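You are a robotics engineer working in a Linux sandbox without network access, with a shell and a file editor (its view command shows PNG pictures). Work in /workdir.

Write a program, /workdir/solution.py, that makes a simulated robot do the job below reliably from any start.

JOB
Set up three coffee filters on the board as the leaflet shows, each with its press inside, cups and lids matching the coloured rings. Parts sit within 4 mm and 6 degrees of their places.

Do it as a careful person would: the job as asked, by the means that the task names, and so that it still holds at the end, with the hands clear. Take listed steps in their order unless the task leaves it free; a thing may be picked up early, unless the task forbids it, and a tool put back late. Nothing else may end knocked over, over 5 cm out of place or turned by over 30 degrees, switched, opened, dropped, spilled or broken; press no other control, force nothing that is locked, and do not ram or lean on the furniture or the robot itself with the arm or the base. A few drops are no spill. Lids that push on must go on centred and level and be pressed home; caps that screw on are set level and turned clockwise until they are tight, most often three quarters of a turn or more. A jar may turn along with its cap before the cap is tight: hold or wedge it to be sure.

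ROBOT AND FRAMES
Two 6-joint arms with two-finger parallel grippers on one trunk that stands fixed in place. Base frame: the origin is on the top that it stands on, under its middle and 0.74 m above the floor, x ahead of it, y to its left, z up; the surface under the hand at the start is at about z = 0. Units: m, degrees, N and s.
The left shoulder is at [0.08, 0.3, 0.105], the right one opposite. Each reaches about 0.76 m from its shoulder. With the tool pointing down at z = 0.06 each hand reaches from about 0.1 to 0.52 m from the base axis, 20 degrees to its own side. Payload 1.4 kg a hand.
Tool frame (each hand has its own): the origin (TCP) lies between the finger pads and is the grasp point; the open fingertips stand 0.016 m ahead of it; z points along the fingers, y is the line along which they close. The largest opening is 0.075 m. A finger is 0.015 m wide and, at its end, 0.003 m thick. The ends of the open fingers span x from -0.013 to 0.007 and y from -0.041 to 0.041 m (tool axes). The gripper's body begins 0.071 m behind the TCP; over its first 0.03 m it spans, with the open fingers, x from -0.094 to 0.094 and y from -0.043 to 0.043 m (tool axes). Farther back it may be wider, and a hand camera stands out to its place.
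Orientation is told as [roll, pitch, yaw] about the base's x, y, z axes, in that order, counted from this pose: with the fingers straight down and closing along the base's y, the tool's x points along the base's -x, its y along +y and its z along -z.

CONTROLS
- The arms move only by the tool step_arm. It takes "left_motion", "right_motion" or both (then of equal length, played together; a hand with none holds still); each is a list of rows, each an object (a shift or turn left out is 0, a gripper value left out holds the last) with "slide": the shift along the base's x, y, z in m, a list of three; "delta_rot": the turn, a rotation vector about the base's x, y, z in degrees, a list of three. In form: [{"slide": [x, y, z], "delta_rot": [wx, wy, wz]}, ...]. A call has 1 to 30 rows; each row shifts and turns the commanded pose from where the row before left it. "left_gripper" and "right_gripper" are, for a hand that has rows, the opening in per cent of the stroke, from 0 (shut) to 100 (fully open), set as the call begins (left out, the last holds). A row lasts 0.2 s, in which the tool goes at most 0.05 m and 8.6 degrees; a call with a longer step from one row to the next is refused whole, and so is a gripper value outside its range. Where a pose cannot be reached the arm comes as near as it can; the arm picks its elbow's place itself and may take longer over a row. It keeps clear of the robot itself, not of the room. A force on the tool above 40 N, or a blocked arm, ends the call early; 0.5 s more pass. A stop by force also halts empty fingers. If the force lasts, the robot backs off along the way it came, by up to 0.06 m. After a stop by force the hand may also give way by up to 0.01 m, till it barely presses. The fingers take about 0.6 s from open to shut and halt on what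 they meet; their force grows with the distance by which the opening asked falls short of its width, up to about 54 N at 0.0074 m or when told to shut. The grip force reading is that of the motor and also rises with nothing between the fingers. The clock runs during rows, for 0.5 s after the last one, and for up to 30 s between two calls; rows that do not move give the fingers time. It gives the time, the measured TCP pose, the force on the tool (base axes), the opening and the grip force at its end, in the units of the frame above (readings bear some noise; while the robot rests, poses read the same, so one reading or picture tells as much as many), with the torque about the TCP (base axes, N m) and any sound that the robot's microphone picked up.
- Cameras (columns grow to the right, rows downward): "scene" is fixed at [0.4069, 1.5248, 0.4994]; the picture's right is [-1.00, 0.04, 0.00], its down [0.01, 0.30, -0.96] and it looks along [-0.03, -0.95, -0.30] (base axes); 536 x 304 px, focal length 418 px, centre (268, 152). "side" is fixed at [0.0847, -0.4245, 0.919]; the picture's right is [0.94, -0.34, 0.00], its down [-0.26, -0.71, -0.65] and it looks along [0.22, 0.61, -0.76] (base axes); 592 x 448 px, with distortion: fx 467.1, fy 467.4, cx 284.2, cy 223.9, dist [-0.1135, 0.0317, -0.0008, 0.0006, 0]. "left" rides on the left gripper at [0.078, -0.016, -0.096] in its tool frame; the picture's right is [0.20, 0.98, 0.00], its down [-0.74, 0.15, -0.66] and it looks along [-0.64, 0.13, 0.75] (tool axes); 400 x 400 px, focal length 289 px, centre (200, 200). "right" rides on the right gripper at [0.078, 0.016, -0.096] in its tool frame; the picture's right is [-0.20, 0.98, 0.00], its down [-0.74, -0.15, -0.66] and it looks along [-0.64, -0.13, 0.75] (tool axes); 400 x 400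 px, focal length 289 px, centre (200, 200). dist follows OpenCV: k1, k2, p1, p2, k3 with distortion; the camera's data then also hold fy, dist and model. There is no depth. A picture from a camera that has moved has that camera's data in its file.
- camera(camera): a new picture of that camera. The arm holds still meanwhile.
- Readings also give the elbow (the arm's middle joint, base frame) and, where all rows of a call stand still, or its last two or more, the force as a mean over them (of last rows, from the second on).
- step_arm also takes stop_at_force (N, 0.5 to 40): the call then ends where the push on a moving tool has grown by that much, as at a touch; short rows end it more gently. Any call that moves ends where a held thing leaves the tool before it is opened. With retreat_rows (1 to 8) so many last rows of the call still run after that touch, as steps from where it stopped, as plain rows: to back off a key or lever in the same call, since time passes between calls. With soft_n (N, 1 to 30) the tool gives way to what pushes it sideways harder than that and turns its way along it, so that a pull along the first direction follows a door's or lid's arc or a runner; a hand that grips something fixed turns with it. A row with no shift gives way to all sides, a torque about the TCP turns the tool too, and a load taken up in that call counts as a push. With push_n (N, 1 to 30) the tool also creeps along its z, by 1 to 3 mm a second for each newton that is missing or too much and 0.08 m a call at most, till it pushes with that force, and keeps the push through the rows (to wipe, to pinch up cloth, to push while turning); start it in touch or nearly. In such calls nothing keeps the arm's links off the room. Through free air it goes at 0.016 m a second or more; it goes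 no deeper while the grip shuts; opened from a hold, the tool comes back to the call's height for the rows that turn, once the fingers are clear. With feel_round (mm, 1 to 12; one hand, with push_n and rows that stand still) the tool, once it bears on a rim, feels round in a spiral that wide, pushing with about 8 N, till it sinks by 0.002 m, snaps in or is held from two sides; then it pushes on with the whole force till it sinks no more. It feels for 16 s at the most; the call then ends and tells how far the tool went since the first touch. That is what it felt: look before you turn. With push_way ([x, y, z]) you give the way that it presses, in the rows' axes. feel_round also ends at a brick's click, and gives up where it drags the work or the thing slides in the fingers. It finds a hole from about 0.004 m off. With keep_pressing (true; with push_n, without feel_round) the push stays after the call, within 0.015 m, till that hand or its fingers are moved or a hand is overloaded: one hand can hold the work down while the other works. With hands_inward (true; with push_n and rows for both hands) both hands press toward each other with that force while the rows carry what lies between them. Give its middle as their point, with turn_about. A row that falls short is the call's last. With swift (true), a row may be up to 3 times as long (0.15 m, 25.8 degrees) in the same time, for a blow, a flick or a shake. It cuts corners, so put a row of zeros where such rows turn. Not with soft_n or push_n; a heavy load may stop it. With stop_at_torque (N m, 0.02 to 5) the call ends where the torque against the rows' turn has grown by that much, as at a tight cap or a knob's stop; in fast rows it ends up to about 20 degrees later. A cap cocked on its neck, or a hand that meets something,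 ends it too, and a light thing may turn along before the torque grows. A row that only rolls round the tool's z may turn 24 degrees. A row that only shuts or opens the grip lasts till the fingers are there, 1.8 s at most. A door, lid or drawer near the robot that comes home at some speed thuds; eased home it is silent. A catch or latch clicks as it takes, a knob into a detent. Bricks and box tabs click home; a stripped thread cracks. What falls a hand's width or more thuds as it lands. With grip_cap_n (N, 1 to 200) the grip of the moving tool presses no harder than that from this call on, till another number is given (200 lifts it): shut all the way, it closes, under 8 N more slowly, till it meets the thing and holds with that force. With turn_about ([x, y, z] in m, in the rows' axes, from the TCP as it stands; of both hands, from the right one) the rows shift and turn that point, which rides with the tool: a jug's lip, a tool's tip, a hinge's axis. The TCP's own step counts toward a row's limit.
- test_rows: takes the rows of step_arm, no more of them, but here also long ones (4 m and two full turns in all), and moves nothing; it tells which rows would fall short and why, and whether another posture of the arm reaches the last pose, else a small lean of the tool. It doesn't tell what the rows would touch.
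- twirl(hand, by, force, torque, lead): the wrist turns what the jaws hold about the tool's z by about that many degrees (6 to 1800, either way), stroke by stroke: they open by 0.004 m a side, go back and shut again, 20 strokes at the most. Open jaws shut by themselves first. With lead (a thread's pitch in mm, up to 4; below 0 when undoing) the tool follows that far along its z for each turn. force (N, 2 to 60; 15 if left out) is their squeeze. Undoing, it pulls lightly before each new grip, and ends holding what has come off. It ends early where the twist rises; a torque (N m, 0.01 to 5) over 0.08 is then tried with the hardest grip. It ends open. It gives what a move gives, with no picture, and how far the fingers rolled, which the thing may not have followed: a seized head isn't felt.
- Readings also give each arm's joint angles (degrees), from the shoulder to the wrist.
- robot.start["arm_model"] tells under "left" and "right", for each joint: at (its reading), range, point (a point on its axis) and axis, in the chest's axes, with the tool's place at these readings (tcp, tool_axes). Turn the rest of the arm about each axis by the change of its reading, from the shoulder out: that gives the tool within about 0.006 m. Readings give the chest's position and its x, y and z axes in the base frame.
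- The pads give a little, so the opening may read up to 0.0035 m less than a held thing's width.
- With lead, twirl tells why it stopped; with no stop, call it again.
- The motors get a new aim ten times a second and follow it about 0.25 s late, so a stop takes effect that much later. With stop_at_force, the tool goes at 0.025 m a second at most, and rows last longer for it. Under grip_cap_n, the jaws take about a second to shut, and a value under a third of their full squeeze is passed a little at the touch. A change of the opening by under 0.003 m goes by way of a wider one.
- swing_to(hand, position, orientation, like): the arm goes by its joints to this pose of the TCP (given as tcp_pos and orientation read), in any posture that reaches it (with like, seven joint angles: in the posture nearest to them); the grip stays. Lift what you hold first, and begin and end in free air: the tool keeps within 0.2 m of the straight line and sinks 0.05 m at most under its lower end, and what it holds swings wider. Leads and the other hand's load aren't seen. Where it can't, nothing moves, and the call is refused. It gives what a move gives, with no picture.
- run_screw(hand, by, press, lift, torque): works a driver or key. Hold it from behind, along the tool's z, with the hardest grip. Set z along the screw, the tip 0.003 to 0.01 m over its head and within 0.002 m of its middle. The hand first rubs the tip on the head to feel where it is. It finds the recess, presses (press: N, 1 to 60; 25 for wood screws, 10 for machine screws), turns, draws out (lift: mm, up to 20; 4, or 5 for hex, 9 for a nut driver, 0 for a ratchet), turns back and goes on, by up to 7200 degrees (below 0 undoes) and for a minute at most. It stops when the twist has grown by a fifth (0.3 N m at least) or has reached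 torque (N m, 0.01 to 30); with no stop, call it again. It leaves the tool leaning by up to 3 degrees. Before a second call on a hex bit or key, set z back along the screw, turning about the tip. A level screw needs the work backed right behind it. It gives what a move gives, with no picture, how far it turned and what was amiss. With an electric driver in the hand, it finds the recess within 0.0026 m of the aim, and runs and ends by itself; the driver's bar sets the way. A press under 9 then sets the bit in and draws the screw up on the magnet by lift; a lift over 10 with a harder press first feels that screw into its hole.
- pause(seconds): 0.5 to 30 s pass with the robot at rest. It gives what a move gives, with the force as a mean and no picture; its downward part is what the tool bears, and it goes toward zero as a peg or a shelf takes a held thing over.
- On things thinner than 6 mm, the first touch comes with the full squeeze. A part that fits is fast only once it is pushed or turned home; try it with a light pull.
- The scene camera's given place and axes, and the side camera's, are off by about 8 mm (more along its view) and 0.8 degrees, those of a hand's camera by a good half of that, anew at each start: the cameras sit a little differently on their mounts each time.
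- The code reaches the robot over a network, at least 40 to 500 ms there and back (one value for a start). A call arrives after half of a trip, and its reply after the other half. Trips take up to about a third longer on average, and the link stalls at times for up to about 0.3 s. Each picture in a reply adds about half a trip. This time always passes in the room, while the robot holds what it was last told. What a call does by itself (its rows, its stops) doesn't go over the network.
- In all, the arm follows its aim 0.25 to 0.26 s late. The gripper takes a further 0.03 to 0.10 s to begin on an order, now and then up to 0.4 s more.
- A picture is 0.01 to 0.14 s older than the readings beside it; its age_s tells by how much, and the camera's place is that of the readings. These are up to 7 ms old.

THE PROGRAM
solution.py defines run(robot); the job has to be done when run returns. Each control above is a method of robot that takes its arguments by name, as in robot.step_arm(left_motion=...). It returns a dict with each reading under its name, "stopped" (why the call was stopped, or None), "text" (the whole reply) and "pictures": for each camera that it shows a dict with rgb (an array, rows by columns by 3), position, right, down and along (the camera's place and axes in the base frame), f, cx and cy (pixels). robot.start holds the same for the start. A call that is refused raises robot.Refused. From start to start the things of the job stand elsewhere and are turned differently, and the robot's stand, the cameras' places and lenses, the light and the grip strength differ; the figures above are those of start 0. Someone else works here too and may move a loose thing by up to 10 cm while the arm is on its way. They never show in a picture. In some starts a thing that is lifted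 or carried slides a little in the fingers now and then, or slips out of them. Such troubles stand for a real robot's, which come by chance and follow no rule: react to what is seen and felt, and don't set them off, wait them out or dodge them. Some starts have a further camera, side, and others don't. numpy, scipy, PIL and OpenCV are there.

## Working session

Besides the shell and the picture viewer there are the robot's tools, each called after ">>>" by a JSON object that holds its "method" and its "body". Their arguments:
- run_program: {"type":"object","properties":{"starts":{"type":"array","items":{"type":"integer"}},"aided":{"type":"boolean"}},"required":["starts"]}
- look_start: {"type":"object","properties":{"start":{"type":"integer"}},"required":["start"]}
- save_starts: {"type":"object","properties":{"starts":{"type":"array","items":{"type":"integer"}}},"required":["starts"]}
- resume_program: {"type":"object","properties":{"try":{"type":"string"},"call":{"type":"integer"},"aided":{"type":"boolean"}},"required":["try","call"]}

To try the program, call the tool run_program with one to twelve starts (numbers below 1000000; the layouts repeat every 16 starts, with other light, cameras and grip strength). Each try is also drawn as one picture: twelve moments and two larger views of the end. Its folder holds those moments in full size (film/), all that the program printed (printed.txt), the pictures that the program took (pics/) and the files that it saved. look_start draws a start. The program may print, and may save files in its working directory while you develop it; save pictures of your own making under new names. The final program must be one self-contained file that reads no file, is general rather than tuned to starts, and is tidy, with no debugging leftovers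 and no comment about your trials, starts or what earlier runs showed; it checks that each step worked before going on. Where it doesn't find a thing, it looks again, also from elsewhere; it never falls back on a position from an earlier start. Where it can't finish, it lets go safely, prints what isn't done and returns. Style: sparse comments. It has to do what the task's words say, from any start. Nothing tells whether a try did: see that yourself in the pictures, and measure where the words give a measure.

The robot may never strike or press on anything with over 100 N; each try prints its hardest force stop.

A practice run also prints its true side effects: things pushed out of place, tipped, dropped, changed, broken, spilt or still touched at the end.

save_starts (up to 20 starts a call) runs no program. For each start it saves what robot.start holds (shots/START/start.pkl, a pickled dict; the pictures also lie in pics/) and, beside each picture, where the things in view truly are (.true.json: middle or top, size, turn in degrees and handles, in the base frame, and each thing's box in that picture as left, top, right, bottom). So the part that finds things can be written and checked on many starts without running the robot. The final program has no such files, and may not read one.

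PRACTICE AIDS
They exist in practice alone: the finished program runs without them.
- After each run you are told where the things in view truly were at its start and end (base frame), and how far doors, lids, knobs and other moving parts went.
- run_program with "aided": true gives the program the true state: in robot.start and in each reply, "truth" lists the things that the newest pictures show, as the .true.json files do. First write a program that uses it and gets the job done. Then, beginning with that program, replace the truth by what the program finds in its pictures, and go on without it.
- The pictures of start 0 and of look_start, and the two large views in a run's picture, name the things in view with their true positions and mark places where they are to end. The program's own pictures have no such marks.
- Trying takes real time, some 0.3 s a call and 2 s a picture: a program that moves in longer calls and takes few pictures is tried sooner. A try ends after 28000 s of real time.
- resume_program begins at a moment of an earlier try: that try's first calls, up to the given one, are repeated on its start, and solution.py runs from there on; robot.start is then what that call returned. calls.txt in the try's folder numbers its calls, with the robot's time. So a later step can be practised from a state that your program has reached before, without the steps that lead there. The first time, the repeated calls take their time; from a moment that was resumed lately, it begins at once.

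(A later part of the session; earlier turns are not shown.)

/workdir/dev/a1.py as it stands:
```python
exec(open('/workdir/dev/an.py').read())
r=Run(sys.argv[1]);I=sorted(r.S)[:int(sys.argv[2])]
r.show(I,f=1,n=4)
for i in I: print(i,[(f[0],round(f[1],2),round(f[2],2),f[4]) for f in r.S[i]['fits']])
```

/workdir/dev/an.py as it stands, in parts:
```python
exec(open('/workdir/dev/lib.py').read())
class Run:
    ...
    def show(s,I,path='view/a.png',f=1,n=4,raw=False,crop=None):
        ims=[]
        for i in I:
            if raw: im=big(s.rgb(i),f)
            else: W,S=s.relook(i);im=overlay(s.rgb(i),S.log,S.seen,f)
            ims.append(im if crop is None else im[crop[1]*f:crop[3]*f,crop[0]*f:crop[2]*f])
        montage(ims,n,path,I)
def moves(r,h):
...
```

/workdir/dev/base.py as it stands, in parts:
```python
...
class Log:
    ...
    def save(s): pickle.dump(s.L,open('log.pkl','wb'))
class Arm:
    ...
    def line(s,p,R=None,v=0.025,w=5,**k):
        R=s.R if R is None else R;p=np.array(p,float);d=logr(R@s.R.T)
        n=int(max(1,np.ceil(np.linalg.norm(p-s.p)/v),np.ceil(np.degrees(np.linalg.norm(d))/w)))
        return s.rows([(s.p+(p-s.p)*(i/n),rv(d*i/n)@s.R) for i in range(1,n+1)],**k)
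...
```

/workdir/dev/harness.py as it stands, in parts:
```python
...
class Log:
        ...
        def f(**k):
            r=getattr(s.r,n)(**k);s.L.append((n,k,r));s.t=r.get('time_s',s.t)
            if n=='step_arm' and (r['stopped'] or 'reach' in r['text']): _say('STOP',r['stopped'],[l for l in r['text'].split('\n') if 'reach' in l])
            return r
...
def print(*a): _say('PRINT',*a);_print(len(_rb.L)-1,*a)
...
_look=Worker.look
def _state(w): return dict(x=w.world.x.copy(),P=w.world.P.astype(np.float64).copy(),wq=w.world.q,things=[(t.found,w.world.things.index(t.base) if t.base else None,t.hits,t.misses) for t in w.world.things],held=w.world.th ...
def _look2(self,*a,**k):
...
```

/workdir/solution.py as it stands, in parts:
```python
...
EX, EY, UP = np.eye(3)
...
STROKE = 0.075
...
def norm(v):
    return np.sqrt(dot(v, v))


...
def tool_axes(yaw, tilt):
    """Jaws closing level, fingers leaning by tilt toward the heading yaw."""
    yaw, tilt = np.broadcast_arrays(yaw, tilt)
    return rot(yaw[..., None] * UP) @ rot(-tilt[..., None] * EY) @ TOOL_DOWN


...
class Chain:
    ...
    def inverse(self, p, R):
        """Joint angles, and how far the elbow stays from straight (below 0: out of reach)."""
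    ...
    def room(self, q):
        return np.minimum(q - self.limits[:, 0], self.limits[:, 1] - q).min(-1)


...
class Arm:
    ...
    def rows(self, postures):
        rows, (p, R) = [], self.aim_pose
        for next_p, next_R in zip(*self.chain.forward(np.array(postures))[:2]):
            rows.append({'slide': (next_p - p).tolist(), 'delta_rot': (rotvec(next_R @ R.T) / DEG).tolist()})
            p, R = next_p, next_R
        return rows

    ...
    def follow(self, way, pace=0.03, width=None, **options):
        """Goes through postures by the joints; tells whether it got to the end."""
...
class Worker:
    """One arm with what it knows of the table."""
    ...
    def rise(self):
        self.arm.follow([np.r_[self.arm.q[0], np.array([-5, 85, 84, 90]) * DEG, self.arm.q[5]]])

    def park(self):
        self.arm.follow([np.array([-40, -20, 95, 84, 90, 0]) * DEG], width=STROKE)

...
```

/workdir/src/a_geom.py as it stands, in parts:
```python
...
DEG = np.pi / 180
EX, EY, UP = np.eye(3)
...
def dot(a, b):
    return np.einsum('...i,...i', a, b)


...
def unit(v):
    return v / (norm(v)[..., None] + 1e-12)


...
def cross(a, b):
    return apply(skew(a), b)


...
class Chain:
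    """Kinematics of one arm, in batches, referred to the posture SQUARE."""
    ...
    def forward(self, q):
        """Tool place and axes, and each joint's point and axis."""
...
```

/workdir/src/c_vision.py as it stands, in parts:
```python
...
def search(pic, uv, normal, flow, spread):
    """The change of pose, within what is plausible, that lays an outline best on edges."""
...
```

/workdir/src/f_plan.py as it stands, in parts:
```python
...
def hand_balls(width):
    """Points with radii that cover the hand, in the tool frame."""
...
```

View /workdir/view/a.png

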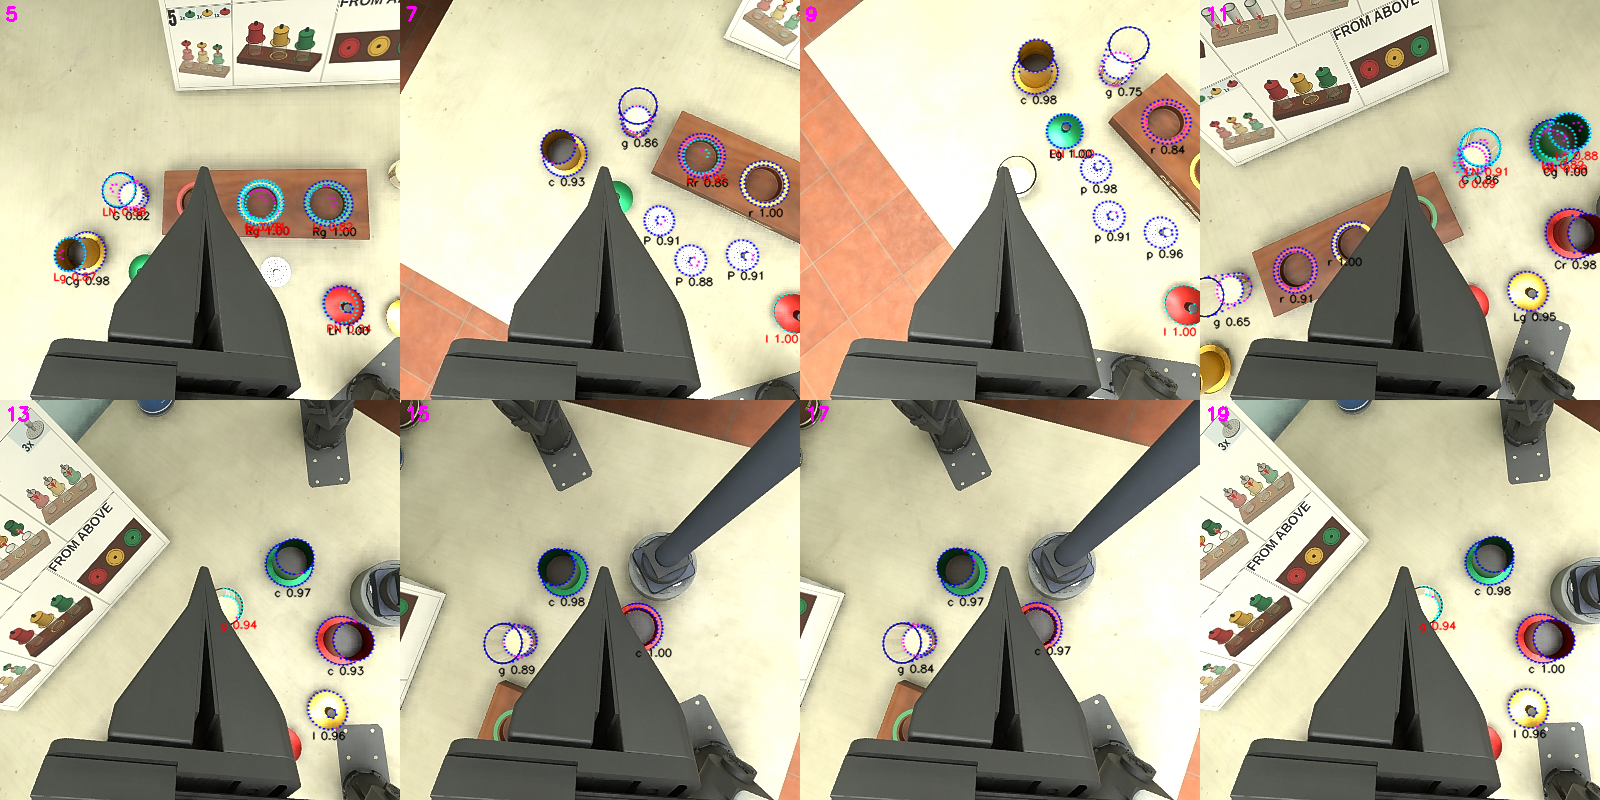

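```bash
cd /workdir && ls shots/2 shots/2/pics; cat shots/2/pics/*scene.true.json | head -c 3500; cat dev/v.py
```

```text
shots/2:
pics
start.pkl

shots/2/pics:
000_left.json
000_left.png
000_left.true.json
000_right.json
000_right.png
000_right.true.json
000_scene.json
000_scene.png
000_scene.true.json
000_side.json
000_side.png
000_side.true.json
{"time_s": 0.0, "things": [{"name": "milk glass", "centre": [0.345, 0.504, 0.038], "size": [0.059, 0.059, 0.075], "yaw": -164.0, "tilt": 0, "foot_top_z": [0.0, 0.075], "box": [217, 139, 226, 158]}, {"name": "red filter cup", "centre": [0.073, 0.067, 0.029], "size": [0.078, 0.078, 0.058], "yaw": -137.0, "tilt": 0, "foot_top_z": [0.0, 0.058], "box": [285, 212, 304, 241]}, {"name": "filter press", "centre": [0.305, 0.351, 0.014], "size": [0.049, 0.049, 0.028], "yaw": -143.0, "tilt": 0, "foot_top_z": [0.0, 0.028], "box": [248, 167, 263, 179]}, {"name": "red filter lid", "centre": [0.181, 0.229, 0.014], "size": [0.06, 0.06, 0.028], "yaw": -121.0, "tilt": 0, "foot_top_z": [0.0, 0.028], "box": [258, 193, 277, 206]}, {"name": "milk glass", "centre": [0.256, 0.006, 0.038], "size": [0.059, 0.059, 0.075], "yaw": -138.0, "tilt": 0, "foot_top_z": [0.0, 0.075], "box": [337, 183, 358, 214]}, {"name": "gold filter cup", "centre": [0.542, 0.495, 0.029], "size": [0.078, 0.078, 0.058], "yaw": -117.0, "tilt": 0, "foot_top_z": [0.0, 0.058], "box": [248, 127, 266, 145]}, {"name": "filter press", "centre": [0.288, 0.27, 0.014], "size": [0.049, 0.049, 0.028], "yaw": -137.0, "tilt": 0, "foot_top_z": [0.0, 0.028], "box": [266, 175, 281, 187]}, {"name": "gold filter lid", "centre": [0.106, 0.175, 0.014], "size": [0.06, 0.06, 0.028], "yaw": -140.0, "tilt": 0, "foot_top_z": [0.0, 0.028], "box": [260, 209, 281, 223]}, {"name": "milk glass", "centre": [0.556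, 0.359, 0.038], "size": [0.059, 0.059, 0.075], "yaw": -142.0, "tilt": 0, "foot_top_z": [0.0, 0.075], "box": [280, 128, 289, 149]}, {"name": "green filter cup", "centre": [0.143, -0.065, 0.029], "size": [0.078, 0.078, 0.058], "yaw": -139.0, "tilt": 0, "foot_top_z": [0.0, 0.058], "box": [341, 213, 371, 244]}, {"name": "filter press", "centre": [0.382, 0.378, 0.014], "size": [0.049, 0.049, 0.028], "yaw": -121.0, "tilt": 0, "foot_top_z": [0.0, 0.028], "box": [254, 157, 267, 168]}, {"name": "green filter lid", "centre": [0.441, 0.435, 0.014], "size": [0.06, 0.06, 0.028], "yaw": -142.0, "tilt": 0, "foot_top_z": [0.0, 0.028], "box": [248, 148, 264, 158]}, {"name": "coffee board", "centre": [0.385, 0.209, 0.016], "size": [0.33, 0.112, 0.031], "yaw": -135.0, "tilt": 0, "foot_top_z": [0.0, 0.031], "box": [275, 148, 337, 200]}, {"name": "condensed milk tin", "centre": [0.364, -0.421, 0.043], "size": [0.074, 0.074, 0.085], "yaw": -117.0, "tilt": 0, "foot_top_z": [0.0, 0.085], "box": [496, 199, 536, 243]}, {"name": "roast coffee tin", "centre": [0.293, -0.491, 0.043], "size": [0.074, 0.074, 0.085], "yaw": -113.0, "tilt": 0, "foot_top_z": [0.0, 0.085], "box": [525, 222, 536, 263]}, {"name": "leaflet", "centre": [0.566, -0.049, 0.133], "size": [0.42, 0.193, 0.265], "yaw": -136.0, "tilt": 0, "foot_top_z": [0.0, 0.265], "box": [344, 80, 458, 207]}]}import sys,pickle,numpy as np,cv2
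from PIL import Image
def montage(ims,n,path,labels=None):
    H=max(i.shape[0] for i in ims);W=max(i.shape[1] for i in ims)
    M=np.zeros((H*((len(ims)+n-1)//n),W*n,3),np.uint8)
    for k,i in enumerate(ims):
        i=np.ascontiguousarray(i).copy()
        if labels: cv2.putText(i,str(labels[k]),(5,20),0,0.6,(255,0,255),2)
        M[(k//n)*H:(k//n)*H+i.shape[0],(k%n)*W:(k%n)*W+i.shape[1]]=i
    Image.fromarray(M).save(path)
```

```bash
cd /workdir && python dev/a1.py 008_start6 8 | sed 's/np.float64//g' | cut -c1-700 | grep -o -i "^[0-9]*\|([\"']([^)]*lid[^)]*)\", ([^)]*), ([^)]*), [A-Za-z]*)" | tr '\n' ' '
```

```text
5 7 ("('lid', 'red')", (0.87), (1.0), False) ("('lid', None)", (0.88), (1.0), False) ("('lid', 'green')", (1.0), (1.0), True) ("('lid', 'gold')", (0.92), (1.0), False) ("('lid', 'gold')", (0.9), (1.0), False) 10 ("('lid', 'red')", (0.93), (1.0), False) ("('lid', 'red')", (0.88), (1.0), False) ("('lid', 'green')", (1.0), (1.0), True) ("('lid', 'red')", (0.88), (1.0), False) 12 ("('lid', 'red')", (1.0), (1.0), True) 14 16 ("('lid', 'gold')", (0.86), (1.0), False) ("('lid', None)", (0.93), (1.0), False) ("('lid', None)", (0.9), (1.0), False) 18 20 
```

View /workdir/view/a.png

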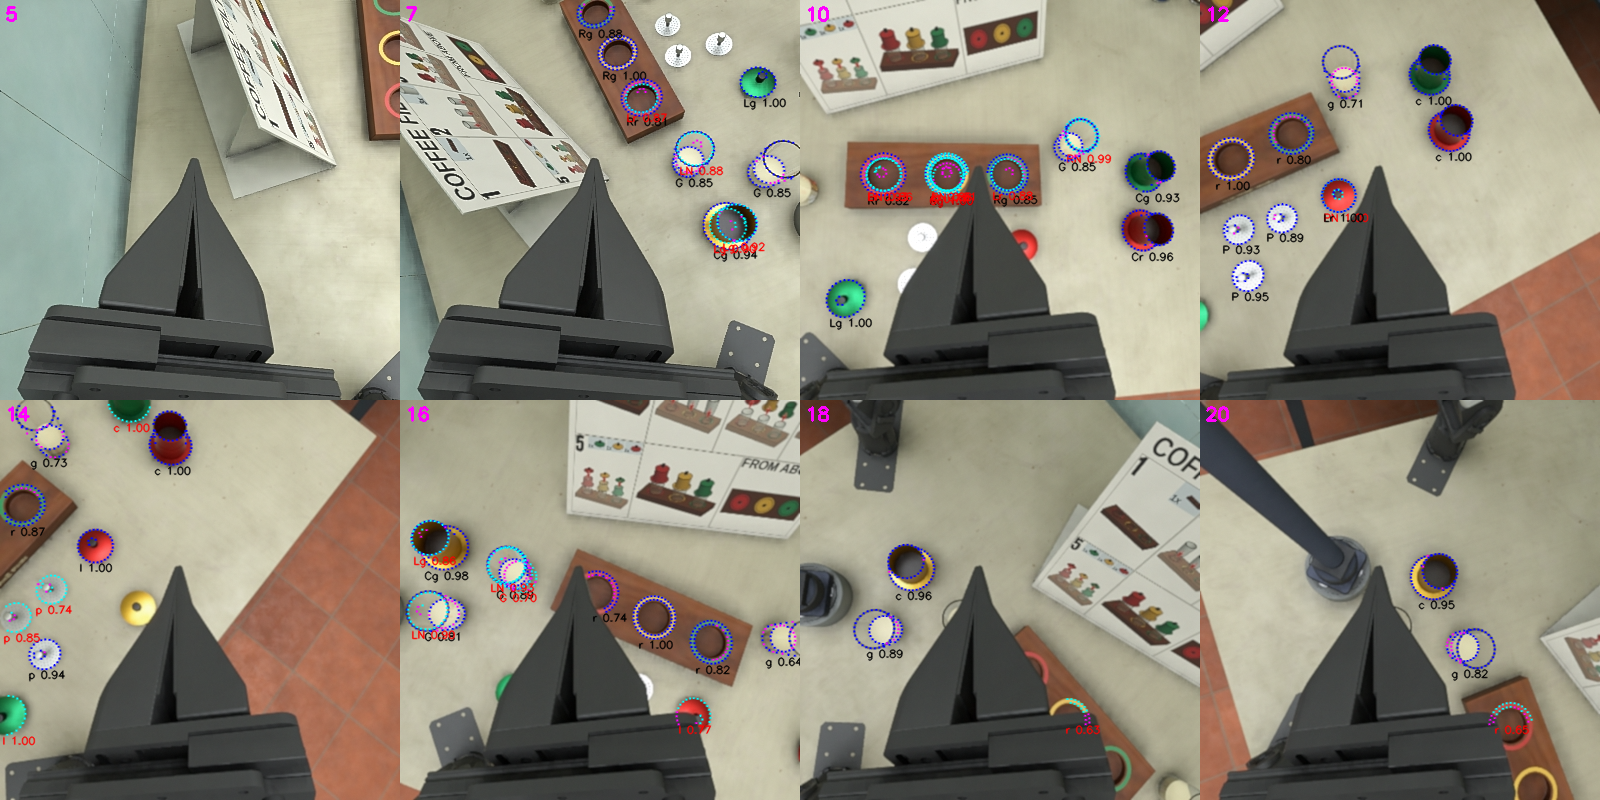

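```bash
cd /workdir && cat > dev/a2.py <<'E'
exec(open('/workdir/dev/an.py').read())
r=Run('008_start4');h='left'
ch=Chain(r.st,h);print(ch.limits/DEG)
for i,C,q,q2,rep in moves(r,h):
    if i in(99,101,104,107):
        print(i);p,R=ch.forward(C*DEG)[:2]
        for c,pp in list(zip(C,p))[:7]: print(c,pp*1000)
        print('end',q2, ch.forward(q2*DEG)[0]*1000)
# truth tracks
last={}
for i,(n,k,rep) in enumerate(r.L):
    if 'truth' in rep and i in (0,5,7,9,11,13,15,41,43,45,47):
        T=rep['truth'];T=T if isinstance(T,list) else T
        print(i,[(t['name'][:6],t['centre']) for t in T if 'glass' in t['name']])
r.show([41,43,45,47,98,100,103,106])
for i in (41,43,45,47): print(i,[(f[0],round(float(f[1]),2),round(float(f[2]),2),f[4]) for f in r.S[i]['fits'] if 'glass' in f[0]])
E
python dev/a2.py; for s in 3 5 7; do echo == $s; grep -v "hover\|grasp" runs/008_start$s/notes.txt | cut -c1-200 | tr '\n' ';'; done
```

```text
[[-148.  173.]
 [ -88.  118.]
 [   2.  175.]
 [ -88.   88.]
 [   2.  178.]
 [-118.  118.]]
99
[ 32.2  -9.5 111.7  55.   89.3   0.3] [296.7 148.2 133.6]
[ 32.5 -11.7 113.4  56.   88.9  -0.5] [285.2 153.1 133.7]
[ 33.1 -15.9 115.   58.4  88.7  -1. ] [267.6 160.8 140.2]
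[ 35.4 -18.3 116.3  60.3  88.2  -3.4] [250.7 161.  141.6]
[ 38.4 -18.9 117.   61.2  87.6  -6.5] [238.6 156.  139.7]
[ 41.3 -19.5 117.6  62.2  87.   -9.7] [226.5 151.8 137.9]
[ 44.3 -20.1 118.3  63.2  86.4 -12.9] [214.6 148.2 136.1]
end [ 83.5 -32.9 134.1  71.   75.3 -54.9] [ 68.1 163.2  92.7]
101
[ 82.7 -33.8 134.9  70.8  75.  -55.2] [ 68.9 165.4  91.2]
[ 83.5 -32.3 135.1  70.2  75.3 -54.9] [ 68.  164.5  86.9]
[ 83.8 -32.2 136.   69.2  75.7 -54.5] [ 68.1 164.3  82.8]
[ 84.3 -32.1 137.4  67.7  75.7 -54. ] [ 67.  164.   76.5]
[ 84.7 -31.8 138.7  66.1  75.8 -53.6] [ 65.9 163.5  70.3]
[ 85.2 -31.6 140.   64.5  75.8 -53.1] [ 64.8 163.2  64.1]
[ 85.6 -31.2 141.3  62.9  75.9 -52.6] [ 63.7 162.8  57.9]
end [ 84.5 -31.7 137.2  67.4  75.6 -54.1] [ 66.4 162.1  76.7]
104
[ 94.5 -34.2 135.2  71.2 101.2  54.2] [ 46.9 169.6  89.9]
[ 93.7 -33.2 135.8  70.6 101.4  53.8] [ 49.6 170.1  85.4]
[ 93.3 -33.  136.8  69.4 101.1  53.3] [ 49.7 169.1  81. ]
[ 92.7 -32.7 138.2  67.5 101.   52.6] [ 51.1 167.7  74.2]
[ 92.  -32.3 139.5  65.6 100.9  52. ] [ 52.5 166.2  67.5]
[ 91.4 -31.8 140.9  63.7 100.8  51.3] [ 53.9 164.8  60.7]
[ 90.8 -31.3 142.2  61.7 100.7  50.7] [ 55.3 163.4  54. ]
end [ 93.  -33.2 137.6  68.6 101.2  53.4] [ 50.6 169.1  77.7]
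107
[ 94.3 -33.8 133.9  71.9 101.8  54. ] [ 48.9 167.5  95.1]
[ 93.3 -32.8 135.4  70.5 101.5  53.2] [ 50.9 168.1  86.5]
[ 92.9 -32.6 136.4  69.3 101.1  52.8] [ 50.8 167.3  81.9]
[ 92.4 -32.4 137.9  67.4 101.   52.3] [ 51.9 166.1  75. ]
[ 91.8 -32.  139.3  65.5 100.9  51.7] [ 53.1 164.9  68.1]
[ 91.3 -31.6 140.7  63.6 100.8  51.2] [ 54.3 163.7  61.3]
[ 90.8 -31.1 142.   61.7 100.7  50.6] [ 55.5 162.6  54.4]
end [ 92.5 -32.5 137.3  68.  101.   52.4] [ 51.6 166.3  77.6]
0 [('milk g', [0.478, 0.529, 0.038]), ('milk g', [0.226, 0.018, 0.038]), ('milk g', [0.572, 0.232, 0.038])]
5 [('milk g', [0.478, 0.529, 0.038]), ('milk g', [0.226, 0.018, 0.038]), ('milk g', [0.572, 0.232, 0.038])]
7 [('milk g', [0.478, 0.529, 0.038]), ('milk g', [0.226, 0.018, 0.038]), ('milk g', [0.572, 0.232, 0.038])]
9 [('milk g', [0.478, 0.529, 0.038]), ('milk g', [0.226, 0.018, 0.038]), ('milk g', [0.572, 0.232, 0.038])]
11 [('milk g', [0.478, 0.529, 0.038]), ('milk g', [0.226, 0.018, 0.038]), ('milk g', [0.572, 0.232, 0.038])]
13 [('milk g', [0.478, 0.529, 0.038]), ('milk g', [0.226, 0.018, 0.038]), ('milk g', [0.572, 0.232, 0.038])]
15 [('milk g', [0.478, 0.529, 0.038]), ('milk g', [0.226, 0.018, 0.038]), ('milk g', [0.572, 0.232, 0.038])]
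41 [('milk g', [0.478, 0.529, 0.038]), ('milk g', [0.226, 0.018, 0.038]), ('milk g', [0.46, 0.283, 0.057])]
43 [('milk g', [0.478, 0.529, 0.038]), ('milk g', [0.167, 0.045, 0.038]), ('milk g', [0.46, 0.283, 0.057])]
45 [('milk g', [0.478, 0.529, 0.038]), ('milk g', [0.167, 0.045, 0.038]), ('milk g', [0.46, 0.283, 0.057])]
47 [('milk g', [0.478, 0.529, 0.038]), ('milk g', [0.167, 0.045, 0.038]), ('milk g', [0.46, 0.283, 0.057])]
41 [('glass', 0.78, 0.83, True)]
43 [('glass', 0.06, 1.0, False)]
45 [('glass', 0.03, 0.57, False), ('glass', 0.0, 0.0, False), ("('glass', '')", 0.96, 1.0, True)]
47 [('glass', 0.81, 1.0, True)]
== 3
46 t93 down glass [-0.2, 0.4, -0.1] True;50 t99 left glass [0.6, 0.6, -0.7] True 0.1;69 t134 down glass [-0.6, 0.0, -0.1] True;73 t140 left glass [0.0, -0.0, -0.7] True 0.2;90 t174 down glass [-0.3, 0.1, 0.4] True;94 t180 left glass [1.3, -0.4, -0.7] True 0.1;115 t221 down red cup [-0.1, -0.5, 1.1] True;119 t227 left red cup [-0.1, -0.0, 0.5] True 0.4;147 t272 down gold cup [0.2, 0.0, 1.7] True;150 t276 down gold cup [0.1, -0.1, 1.2] True;154 t282 left gold cup [0.4, -0.1, 0.9] True 0.4;171 t315 down green cup [0.6, 0.3, 0.9] True;175 t321 left green cup [0.7, 0.2, 0.6] True 0.3;191 t354 down press [0.9, 0.1, -0.0] False;195 t360 left press [0.5, 0.0, 0.5] True 0.3;216 t399 down press [0.4, -0.0, -0.2] False;220 t405 left press [0.5, -0.0, 0.0] False 0.0;241 t444 down press [-0.1, -0.5, -0.0] False;245 t450 left press [-0.8, -0.1, 0.6] True 0.7;268 t489 down red lid [-0.6, 0.2, 0.2] True;272 t495 left red lid [0.1, 0.2, -0.2] True 0.7;295 t537 down gold lid [5.1, -1.2, 6.1] True;298 t540 down gold lid [5.0, -1.1, 5.3] True;320 t567 down gold lid [0.9, 0.2, 0.8] True;324 t574 left gold lid [0.8, 0.3, 0.5] True 1.0;345 t611 down green lid [0.6, -0.4, -0.1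] True;349 t617 left green lid [0.6, -0.3, -0.4] True 0.7;351 t624 END wall 1032 cpu 101;== 5
35 t86 down glass [-1.0, -0.6, 0.3] True;39 t91 left glass [0.1, 0.2, -0.6] True 0.2;62 t125 down glass [-0.5, -0.6, -0.1] True;66 t130 left glass [0.7, -0.2, -0.7] True 0.2;84 t163 down glass [0.3, 0.4, -0.0] True;88 t169 left glass [1.1, 0.3, -0.7] True 0.1;110 t204 down red cup [0.1, 0.1, 1.3] True;114 t209 left red cup [0.1, 0.1, 0.7] True 0.2;144 t249 down gold cup [4.6, 1.5, 6.2] True;147 t252 down gold cup [6.0, 1.9, 5.9] True;162 t267 down gold cup [0.5, -0.0, 1.4] True;166 t272 left gold cup [0.5, 0.1, 0.5] True 0.8;185 t302 down green cup [1.5, -0.7, 0.7] True;189 t308 left green cup [1.6, -1.1, 0.0] True 0.0;211 t339 down green cup [0.8, 0.1, 1.3] True;215 t345 left green cup [0.6, -0.1, 1.5] True 0.3;237 t378 down press [-0.2, -0.1, -0.1] False;241 t383 left press [-1.0, -0.2, -0.0] True 0.4;259 t412 down press [0.9, -0.7, -0.3] False;263 t417 left press [1.0, -0.8, 0.0] False 0.0;294 t459 down press [0.3, 0.5, -0.3] False;298 t464 left press [0.5, 0.4, -0.0] False 0.0;316 t492 down red lid [0.6, 0.2, 0.3] True;320 t497 left red lid [1.0, 0.4, -0.4] True 0.6;341 t529 down gold lid [0.4, 0.5, 0.8] True;345 t535 left gold lid [0.7, 0.2, 0.5] True 0.8;363 t567 down green lid [0.6, 0.3, 0.2] True;367 t572 left green lid [0.9, 0.3, -0.3] True 0.6;369 t578 END wall 972 cpu 104;== 7
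33 t84 down glass [-0.9, -0.1, -0.3] True;37 t90 left glass [-0.3, -0.2, -0.7] True 0.1;55 t128 down glass [-1.4, 0.6, 0.2] True;59 t134 left glass [-0.4, 0.7, -0.5] True 0.2;75 t171 down glass [-1.1, 0.9, 0.0] True;79 t177 left glass [-0.5, 0.6, -0.5] True 0.2;97 t216 down red cup [-0.2, 0.4, 1.1] True;101 t222 left red cup [-0.0, 0.4, 0.8] True 0.1;130 t273 down gold cup [0.6, -0.6, 1.2] True;134 t280 left gold cup [-0.9, 0.4, 0.6] True 0.4;151 t313 down green cup [-0.0, -0.5, 1.1] True;155 t320 left green cup [0.3, -0.4, 0.5] True 0.3;172 t355 down press [-0.3, -0.2, -0.2] False;176 t361 left press [-0.4, -0.4, 0.2] True 0.3;193 t396 down press [0.2, -0.3, -0.1] False;197 t402 left press [0.1, -0.1, 0.3] True 0.1;214 t439 down press [-1.0, -0.8, -0.2] False;218 t445 left press [-1.2, -0.7, 0.3] True 0.3;242 t488 down red lid [0.1, -0.2, 0.2] True;246 t496 left red lid [0.4, -0.1, -0.7] True 0.3;267 t539 down gold lid [0.1, 0.3, 1.3] True;271 t546 left gold lid [0.3, 0.4, 0.6] True 0.7;290 t584 down green lid [0.5, -0.8, 0.2] True;294 t591 left green lid [0.4, -0.4, 0.3] True 0.6;296 t599 END wall 888 cpu 91;
```

View /workdir/view/a.png

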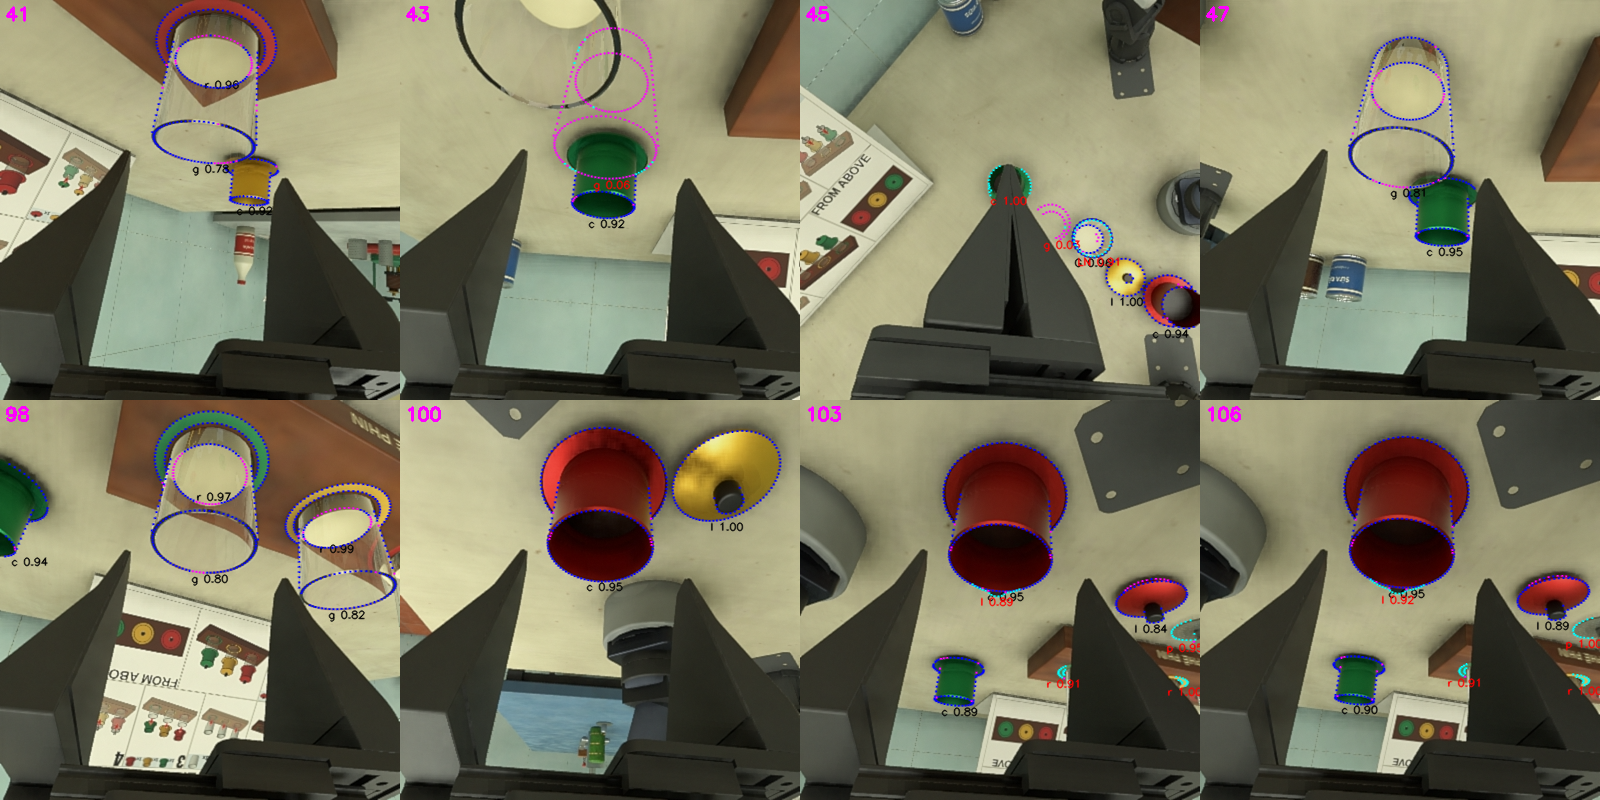

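```bash
cd /workdir && cat > dev/p_self.py <<'E'

def run(robot):
    import pickle
    rng=np.random.default_rng(int(abs(robot.start['left_tcp_pos'][2])*1e6))
    ws=[Worker(robot,h) for h in ('left','right')]
    for w in ws: w.rise()
    out=[]
    for w,o,sg in ((ws[0],ws[1],1),(ws[1],ws[0],-1)):
        o.park();ch=w.arm.chain
        w.arm.follow([np.array([0,-20,95,84,90,0])*DEG],width=STROKE)
        n=0
        while n<220:
            hd=rng.uniform(-115,60)*DEG*sg;r=rng.uniform(0.08,0.36)
            p=ch.foot+r*np.array([np.cos(hd),np.sin(hd),0])
            if norm(p)>0.2 and r>0.26: continue
            R=tool_axes(hd+rng.uniform(-100,100)*DEG,rng.uniform(4,55)*DEG)
            z=np.arange(0.17,0.005,-0.008)
            q,s=ch.inverse(p+z[:,None]*UP,R);ok=np.minimum(ch.room(q),s)>0.5*DEG
            if ok.sum()<8: continue
            q=q[ok];q=np.r_[w.arm.q+np.linspace(0,1,8)[1:-1,None]*(q[0]-w.arm.q),q][:30]
            try: t=robot.test_rows(**{w.hand+'_motion':w.arm.rows(q)})['text']
            except robot.Refused as e: t='REFUSED '+str(e)
            out.append((w.hand,q,t));n+=1
    pickle.dump((robot.start,out),open('self.pkl','wb'))
E
cat src/*.py dev/p_self.py > solution.py && python -m py_compile solution.py
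```

```text
(no output)
```

>>> {"method": "run_program", "body": {"starts": [4,6], "aided": true}}

```text
start 4: the program ran to its end; ended at 99 s after 446 calls; force stops 0; side effects: none; picture: runs/009_start4/film.png
truly, at the start (base frame, m): milk glass middle [0.478, 0.529, 0.038], turned -141.0 degrees; red filter cup middle [0.052, 0.148, 0.029], turned -116.0 degrees; filter press middle [0.319, 0.335, 0.014], turned -138.0 degrees; red filter lid middle [0.206, 0.22, 0.014], turned -114.0 degrees; milk glass middle [0.226, 0.018, 0.038], turned -129.0 degrees; gold filter cup middle [0.713, 0.384, 0.029], turned -169.0 degrees; filter press middle [0.295, 0.261, 0.014], turned -130.0 degrees; gold filter lid middle [0.113, 0.111, 0.014], turned -125.0 degrees; milk glass middle [0.572, 0.232, 0.038], turned -115.0 degrees; green filter cup middle [0.295, -0.057, 0.029], turned -131.0 degrees; filter press middle [0.395, 0.372, 0.014], turned -125.0 degrees; green filter lid middle [0.345, 0.447, 0.014], turned -121.0 degrees; coffee board middle [0.385, 0.209, 0.016], turned -135.0 degrees; condensed milk tin middle [0.364, -0.421, 0.043], turned -117.0 degrees; leaflet middle [0.663, -0.006, 0.133], turned -137.0 degrees
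truly, at the end (base frame, m): milk glass middle [0.478, 0.529, 0.038], turned -141.0 degrees; red filter cup middle [0.052, 0.148, 0.029], turned -116.0 degrees; filter press middle [0.319, 0.335, 0.014], turned -138.0 degrees; red filter lid middle [0.206, 0.22, 0.014], turned -114.0 degrees; milk glass middle [0.226, 0.018, 0.038], turned -129.0 degrees; gold filter cup middle [0.713, 0.384, 0.029], turned -169.0 degrees; filter press middle [0.295, 0.261, 0.014], turned -130.0 degrees; gold filter lid middle [0.113, 0.111, 0.014], turned -125.0 degrees; milk glass middle [0.572, 0.232, 0.038], turned -115.0 degrees; green filter cup middle [0.295, -0.057, 0.029], turned -131.0 degrees; filter press middle [0.395, 0.372, 0.014], turned -125.0 degrees; green filter lid middle [0.345, 0.447, 0.014], turned -121.0 degrees; condensed milk tin middle [0.364, -0.421, 0.043], turned -117.0 degrees; roast coffee tin middle [0.293, -0.491, 0.043], turned -113.0 degrees; coffee board middle [0.385, 0.209, 0.016], turned -135.0 degrees

start 6: the program ran to its end; ended at 46 s after 446 calls; force stops 0; side effects: none; picture: runs/009_start6/film.png
truly, at the start (base frame, m): milk glass middle [0.112, -0.048, 0.038], turned -47.0 degrees; red filter cup middle [0.611, -0.51, 0.029], turned -38.0 degrees; filter press middle [0.322, -0.225, 0.014], turned -48.0 degrees; red filter lid middle [0.431, -0.361, 0.014], turned -39.0 degrees; milk glass middle [0.63, -0.3, 0.038], turned -41.0 degrees; gold filter cup middle [0.144, 0.061, 0.029], turned -26.0 degrees; filter press middle [0.362, -0.284, 0.014], turned -59.0 degrees; gold filter lid middle [0.316, -0.425, 0.014], turned -71.0 degrees; milk glass middle [0.238, -0.024, 0.038], turned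 -43.0 degrees; green filter cup middle [0.702, -0.442, 0.029], turned -20.0 degrees; filter press middle [0.256, -0.268, 0.014], turned -52.0 degrees; green filter lid middle [0.168, -0.207, 0.014], turned -14.0 degrees; coffee board middle [0.428, -0.18, 0.016], turned -45.0 degrees; leaflet middle [0.59, 0.04, 0.133], turned -27.0 degrees
truly, at the end (base frame, m): milk glass middle [0.112, -0.048, 0.038], turned -47.0 degrees; red filter cup middle [0.611, -0.51, 0.029], turned -38.0 degrees; filter press middle [0.322, -0.225, 0.014], turned -48.0 degrees; red filter lid middle [0.431, -0.361, 0.014], turned -39.0 degrees; milk glass middle [0.63, -0.3, 0.038], turned -41.0 degrees; gold filter cup middle [0.144, 0.061, 0.029], turned -26.0 degrees; filter press middle [0.362, -0.284, 0.014], turned -59.0 degrees; gold filter lid middle [0.316, -0.425, 0.014], turned -71.0 degrees; milk glass middle [0.238, -0.024, 0.038], turned -43.0 degrees; green filter cup middle [0.702, -0.442, 0.029], turned -20.0 degrees; filter press middle [0.256, -0.268, 0.014], turned -52.0 degrees; green filter lid middle [0.168, -0.207, 0.014], turned -14.0 degrees; coffee board middle [0.428, -0.18, 0.016], turned -45.0 degrees; lamp oil bottle middle [0.074, 0.781, 0.103], turned -23.0 degrees
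```

```bash
cd /workdir && cat > dev/a3.py <<'E'
exec(open('/workdir/dev/lib.py').read())
import re,collections
st,out=pickle.load(open('runs/009_start4/self.pkl','rb'))
k=0
for h,q,t in out:
    if 'every row' not in t and k<4: print(len(q),t[:900]);k+=1
c=collections.Counter(re.sub(r'[\d.]+','#',x) for h,q,t in out for x in re.findall(r'row \d+: ([^;)]*)',t));print(c)
print(sum('every row' in t for h,q,t in out),len(out))
ch=Chain(st,'left');print(ch.points*1000,ch.tcp*1000,ch.wrist*1000)
E
python dev/a3.py
```

```text
25 left hand would fall short: row 14, 15, 16, 17, 18, 19, 20, 21, 22, 23, 24, 25 (row 14: the arm would meet the robot's body; short by 0.005 m and 0.0 degrees; no clear posture reaches the last pose from here; it does with the tool turned by [-8.0, 29.0, 2.0] degrees about the base axes)
27 left hand would fall short: row 27 (row 27: the arm would meet the robot's body; short by 0.008 m and 0.0 degrees; no clear posture reaches the last pose from here; it does with the tool turned by [13.0, 6.0, -4.0] degrees about the base axes)
27 left hand would fall short: row 21, 22, 23, 24, 25, 26, 27 (row 21: the arm would meet the robot's body; short by 0.008 m and 0.0 degrees; no clear posture reaches the last pose from here; it does with the tool turned by [-4.0, 19.0, -23.0] degrees about the base axes)
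27 left hand would fall short: row 17, 18, 19, 20, 21, 22, 23, 24, 25, 26, 27 (row 17: the arm would meet the robot's body; short by 0.004 m and 0.0 degrees; no clear posture reaches the last pose from here; it does with the tool turned by [-29.0, -3.0, -5.0] degrees about the base axes)
Counter({"the arm would meet the robot's body": 223})
217 440
[[ 59.9 300.   64. ]
 [ 79.9 300.  104.9]
 [ 79.9 300.  368.9]
 [324.9 300.  429. ]
 [364.4 300.  355. ]
 [324.9 300.  319.6]] [280.9 300.  188.7] [324.9 300.  355. ]
```

```bash
cd /workdir && cat > dev/a4.py <<'E'
exec(open('/workdir/dev/lib.py').read())
import re
D=[]
for s in (4,6):
    st,out=pickle.load(open(f'runs/009_start{s}/self.pkl','rb'));chs={h:Chain(st,h) for h in('left','right')}
    for h,q,t in out:
        if t.startswith('REF'): print(t[:200]);continue
        m=re.search(r'fall short: row (\d+)',t);k=int(m.group(1))-1 if m else len(q)
        ch=chs[h]
        for i in range(min(k+1,len(q))):
            if i<6 and i!=k: continue
            p,R,J,A=ch.forward(q[i]);D.append(dict(h=h,q=q[i],p=p,R=R,J=J,foot=ch.foot,bad=i==k,last=i==k-1,i=i,s=s))
pickle.dump(D,open('dev/self.pkl','wb'))
B=[d for d in D if d['bad']];print(len(D),len(B),sum(d['i']<=6 for d in B))
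im=np.full((800,1600,3),255,np.uint8)
for d in D:
    if not(d['bad'] or d['i']%3==0): continue
    sg=1 if d['h']=='left' else -1;p=d['p']*[1,sg,1];c=(255,0,0) if d['bad'] and d['i']>6 else (255,0,255) if d['bad'] else (0,160,0)
    cv2.circle(im,(int(400-(p[1]-0.25)*1200),int(560-p[0]*1200)),3 if d['bad'] else 1,c,-1)
    r=norm((d['p']-d['foot'])[:2]);cv2.circle(im,(int(800+r*2000),int(700-p[2]*2500)),3 if d['bad'] else 1,c,-1)
cv2.circle(im,(700,560),6,(0,0,0),2);cv2.circle(im,(340,488),6,(0,0,0),2)
from PIL import Image;Image.fromarray(im).save('view/a.png')
E
python dev/a4.py
```

```text
12099 468 122
```

View /workdir/view/a.png

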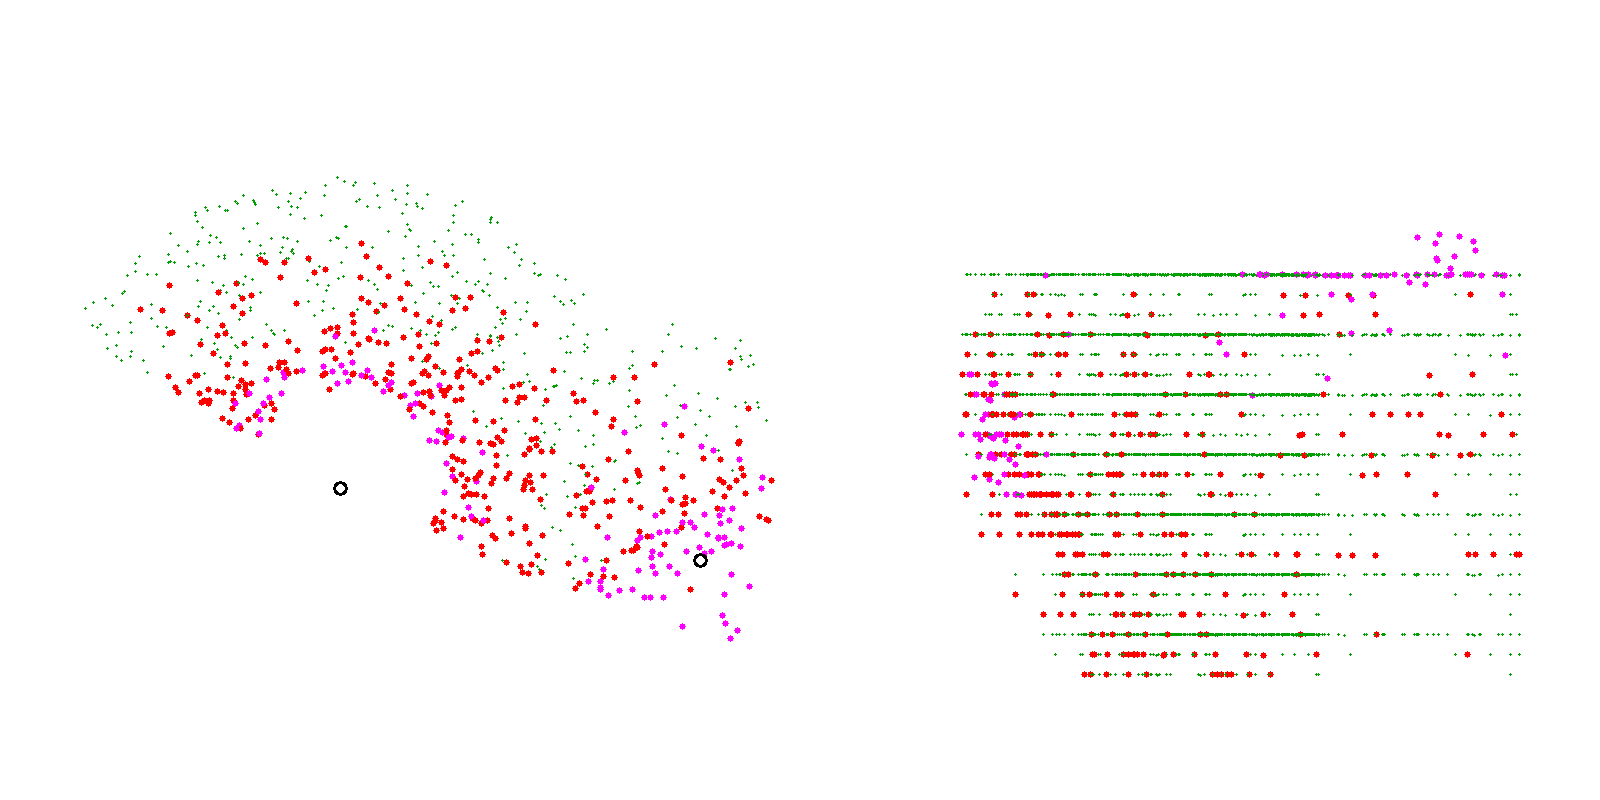

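```bash
cd /workdir && cat > dev/a5.py <<'E'
exec(open('/workdir/dev/lib.py').read())
from scipy.optimize import least_squares
D=pickle.load(open('dev/self.pkl','rb'))
D=[d for k,d in enumerate(D) if d['bad'] or d['last'] or k%6==0]
p,R,J,foot=(np.array([d[k] for d in D]) for k in('p','R','J','foot'));bad=np.array([d['bad'] for d in D]);last=np.array([d['last'] for d in D]);idx=np.array([d['i'] for d in D]);sg=np.array([1 if d['h']=='left' else -1 for d in D])
edge=bad&(idx>6)
def seg(X,a,b):
    a,b=a[:,None],b[:,None];t=np.clip(dot(X-a,b-a)/dot(b-a,b-a),0,1)[...,None];return norm(X-a-t*(b-a))
balls=hand_balls(0.075);H=p[:,None]+balls[:,:3]@R.transpose(0,2,1)
Z=np.zeros_like(p)
g=np.stack([seg(H,foot,foot+0.09*UP)-0.055,seg(H,J[:,1],J[:,2])-0.045,seg(H,Z,Z+UP)-0.03],-1)-balls[:,3][:,None]
gm=g.min(1);near=norm((p-foot)[:,:2])<0.21
for nm,sel in(('own',near&(gm[:,2]>0.06)),('pole',~near)):
    x=gm.min(1)*1000
    print(nm,'edge',np.percentile(x[sel&edge],[0,5,25,50,75,95,100]),'ok',np.percentile(x[sel&~bad],[0,1,5,25]))
    import collections
    print(collections.Counter((int(np.argmin(g[i].min(0))),tuple((balls[np.argmin(g[i].min(1))]*1000).round().astype(int).tolist())) for i in np.nonzero(sel&edge)[0]).most_common(12))
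# free fit
def gaps(v,pp=p,RR=R):
    b=v[:24].reshape(6,4);B=np.r_[b*[1,1,1,1],b*[1,-1,1,1]]
    H=pp[:,None]+B[:,:3]@RR.transpose(0,2,1);o=v[24:]
    out=unit((J[:,1]-foot)*[1,1,0]);side=cross(np.broadcast_to(UP,out.shape),out)
    c=J[:,1]+out*o[2]+UP*o[3]
    g=np.stack([seg(H,foot,foot+o[0]*UP)-o[1],seg(H,c-side*o[4],c+side*o[4])-o[5],seg(H,J[:,1],J[:,2])-o[6],seg(H,Z+o[7]*EX,Z+o[7]*EX+UP+o[8]*EX)-o[9],seg(H,Z,Z+UP*o[10])-o[11]],-1)-B[:,3][:,None]
    return g
v0=np.array([0.088,0.018,-0.107,0.025, -0.0445,0,-0.13,0.045, -0.078,0.05,-0.082,0.02, -0.012,0.05,-0.082,0.02, 0,0.04,0.01,0.01, -0.03,0.05,-0.035,0.02,
  0.07,0.06,0,0,0.02,0.05,0.045,0,0,0.03,0.06,0.06])
def res(v):
    x=gaps(v).min((1,2))
    return np.r_[np.where(bad,np.maximum(x+0.002,0),np.minimum(x-0.002,0))/0.003,np.where(edge,np.minimum(x+0.008,0),0)/0.004,(v-v0)/0.02]
s=least_squares(res,v0,loss='soft_l1',x_scale=0.01,max_nfev=60);v=s.x
print((v[:24].reshape(6,4)*1000),v[24:]*1000);g=gaps(v);x=g.min((1,2))*1000
print('edge',np.percentile(x[edge],[0,5,25,50,75,95,99,100]),'ok',np.percentile(x[~bad],[0,1,5,25]),'bad',np.sort(x[bad])[-10:])
print(collections.Counter((int(np.argmin(g[i].min(0))),int(np.argmin(g[i].min(1)))%6) for i in np.nonzero(edge)[0]).most_common(20))
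E
python dev/a5.py
```

```text
own edge [-45.1 -37.2 -19.9  -9.5  -2.7  12.2  33.7] ok [-40.4 -35.  -21.4  -0.5]
[((1, (88, 18, -107, 20)), 80), ((1, (88, -18, -107, 20)), 57), ((1, (7, -52, -62, 14)), 20), ((1, (7, 52, -62, 14)), 17), ((1, (-12, -55, -82, 18)), 11), ((1, (-12, 55, -82, 18)), 10), ((0, (88, 18, -107, 20)), 9), ((0, (88, -18, -107, 20)), 7), ((1, (7, -42, -15, 4)), 6), ((1, (7, 45, -30, 7)), 4), ((1, (7, -39, 15, 0)), 4), ((1, (7, -48, -46, 11)), 4)]
pole edge [-54.  -43.7 -33.5 -18.1  -4.4  15.8  47.2] ok [-54.  -40.5 -26.6  17.9]
[((2, (-78, -55, -82, 18)), 14), ((2, (-78, 55, -82, 18)), 7), ((2, (-44, 0, -190, 45)), 6), ((2, (-12, 55, -82, 18)), 6), ((2, (-78, -20, -82, 18)), 6), ((2, (-78, 20, -82, 18)), 4), ((1, (88, 18, -107, 20)), 4), ((2, (-44, 0, -110, 45)), 3), ((2, (-45, -55, -82, 18)), 3), ((2, (88, 18, -107, 20)), 3), ((2, (-12, -55, -82, 18)), 3), ((2, (40, 0, -125, 20)), 3)]
[[ 137.5   83.7 -100.6  -43. ]
 [  50.8   26.8 -160.5  -68.8]
 [  62.4   -0.  -102.2   23.1]
 [   5.6   59.7  -71.2   16.2]
 [ -52.8   36.4  -17.4   22.1]
 [ -29.9   68.1  -43.1   14.9]] [ 65.7  62.   67.5  41.5  68.9 -10.3  38.8 -17.6 -68.9  16.5  78.8  28.1]
edge [-24.7 -15.3  -5.1   1.5   8.7  20.6  28.6  49.6] ok [-22.1 -11.8  -2.5  10.9] bad [25.4 25.8 26.2 26.9 27.  28.5 28.7 29.9 34.  49.6]
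[((2, 2), 100), ((2, 3), 53), ((1, 2), 44), ((0, 3), 24), ((4, 4), 20), ((3, 4), 16), ((1, 4), 15), ((0, 0), 12), ((4, 5), 8), ((3, 3), 8), ((4, 2), 7), ((0, 2), 6), ((2, 5), 6), ((3, 5), 6), ((4, 3), 5), ((3, 2), 5), ((0, 5), 4), ((1, 3), 4), ((1, 5), 3)]
```

```bash
cd /workdir && cat > dev/a6.py <<'E'
exec(open('/workdir/dev/a5.py').read().split('# free fit')[0].split('for nm,sel')[0])
q=np.array([d['q'] for d in D])/DEG
own=near&(gm[:,2]>0.06)
im=np.full((900,1600,3),255,np.uint8)
def put(x,y,c,r=3): cv2.circle(im,(int(x),int(y)),r,c,-1)
for i in np.nonzero(own&(edge|~bad))[0]:
    c=((255,0,0) if sg[i]>0 else (0,0,255)) if edge[i] else (0,170,0)
    put(400+q[i,5]*3,225-gm[i].min()*3000,c,3 if edge[i] else 1)
    # camera and wrist in the arm plane
    out=unit((J[i,1]-foot[i])*[1,1,0])
    for k,pt in enumerate(([0.088,0,-0.107],)):
        X=p[i]+R[i]@pt-foot[i]
        if abs(q[i,5])<35: put(1000+X@out*2000,850-X[2]*2000,c,3 if edge[i] else 1)
    put(400+q[i,5]*3,900-(q[i,2]-110)*8,c,3 if edge[i] else 1)
cv2.line(im,(0,225),(800,225),(0,0,0));put(1000,850,(0,0,0),5);put(1040,850-210,(0,0,0),5)
from PIL import Image;Image.fromarray(im).save('view/a.png')
E
python dev/a6.py
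```

```text
(no output)
```

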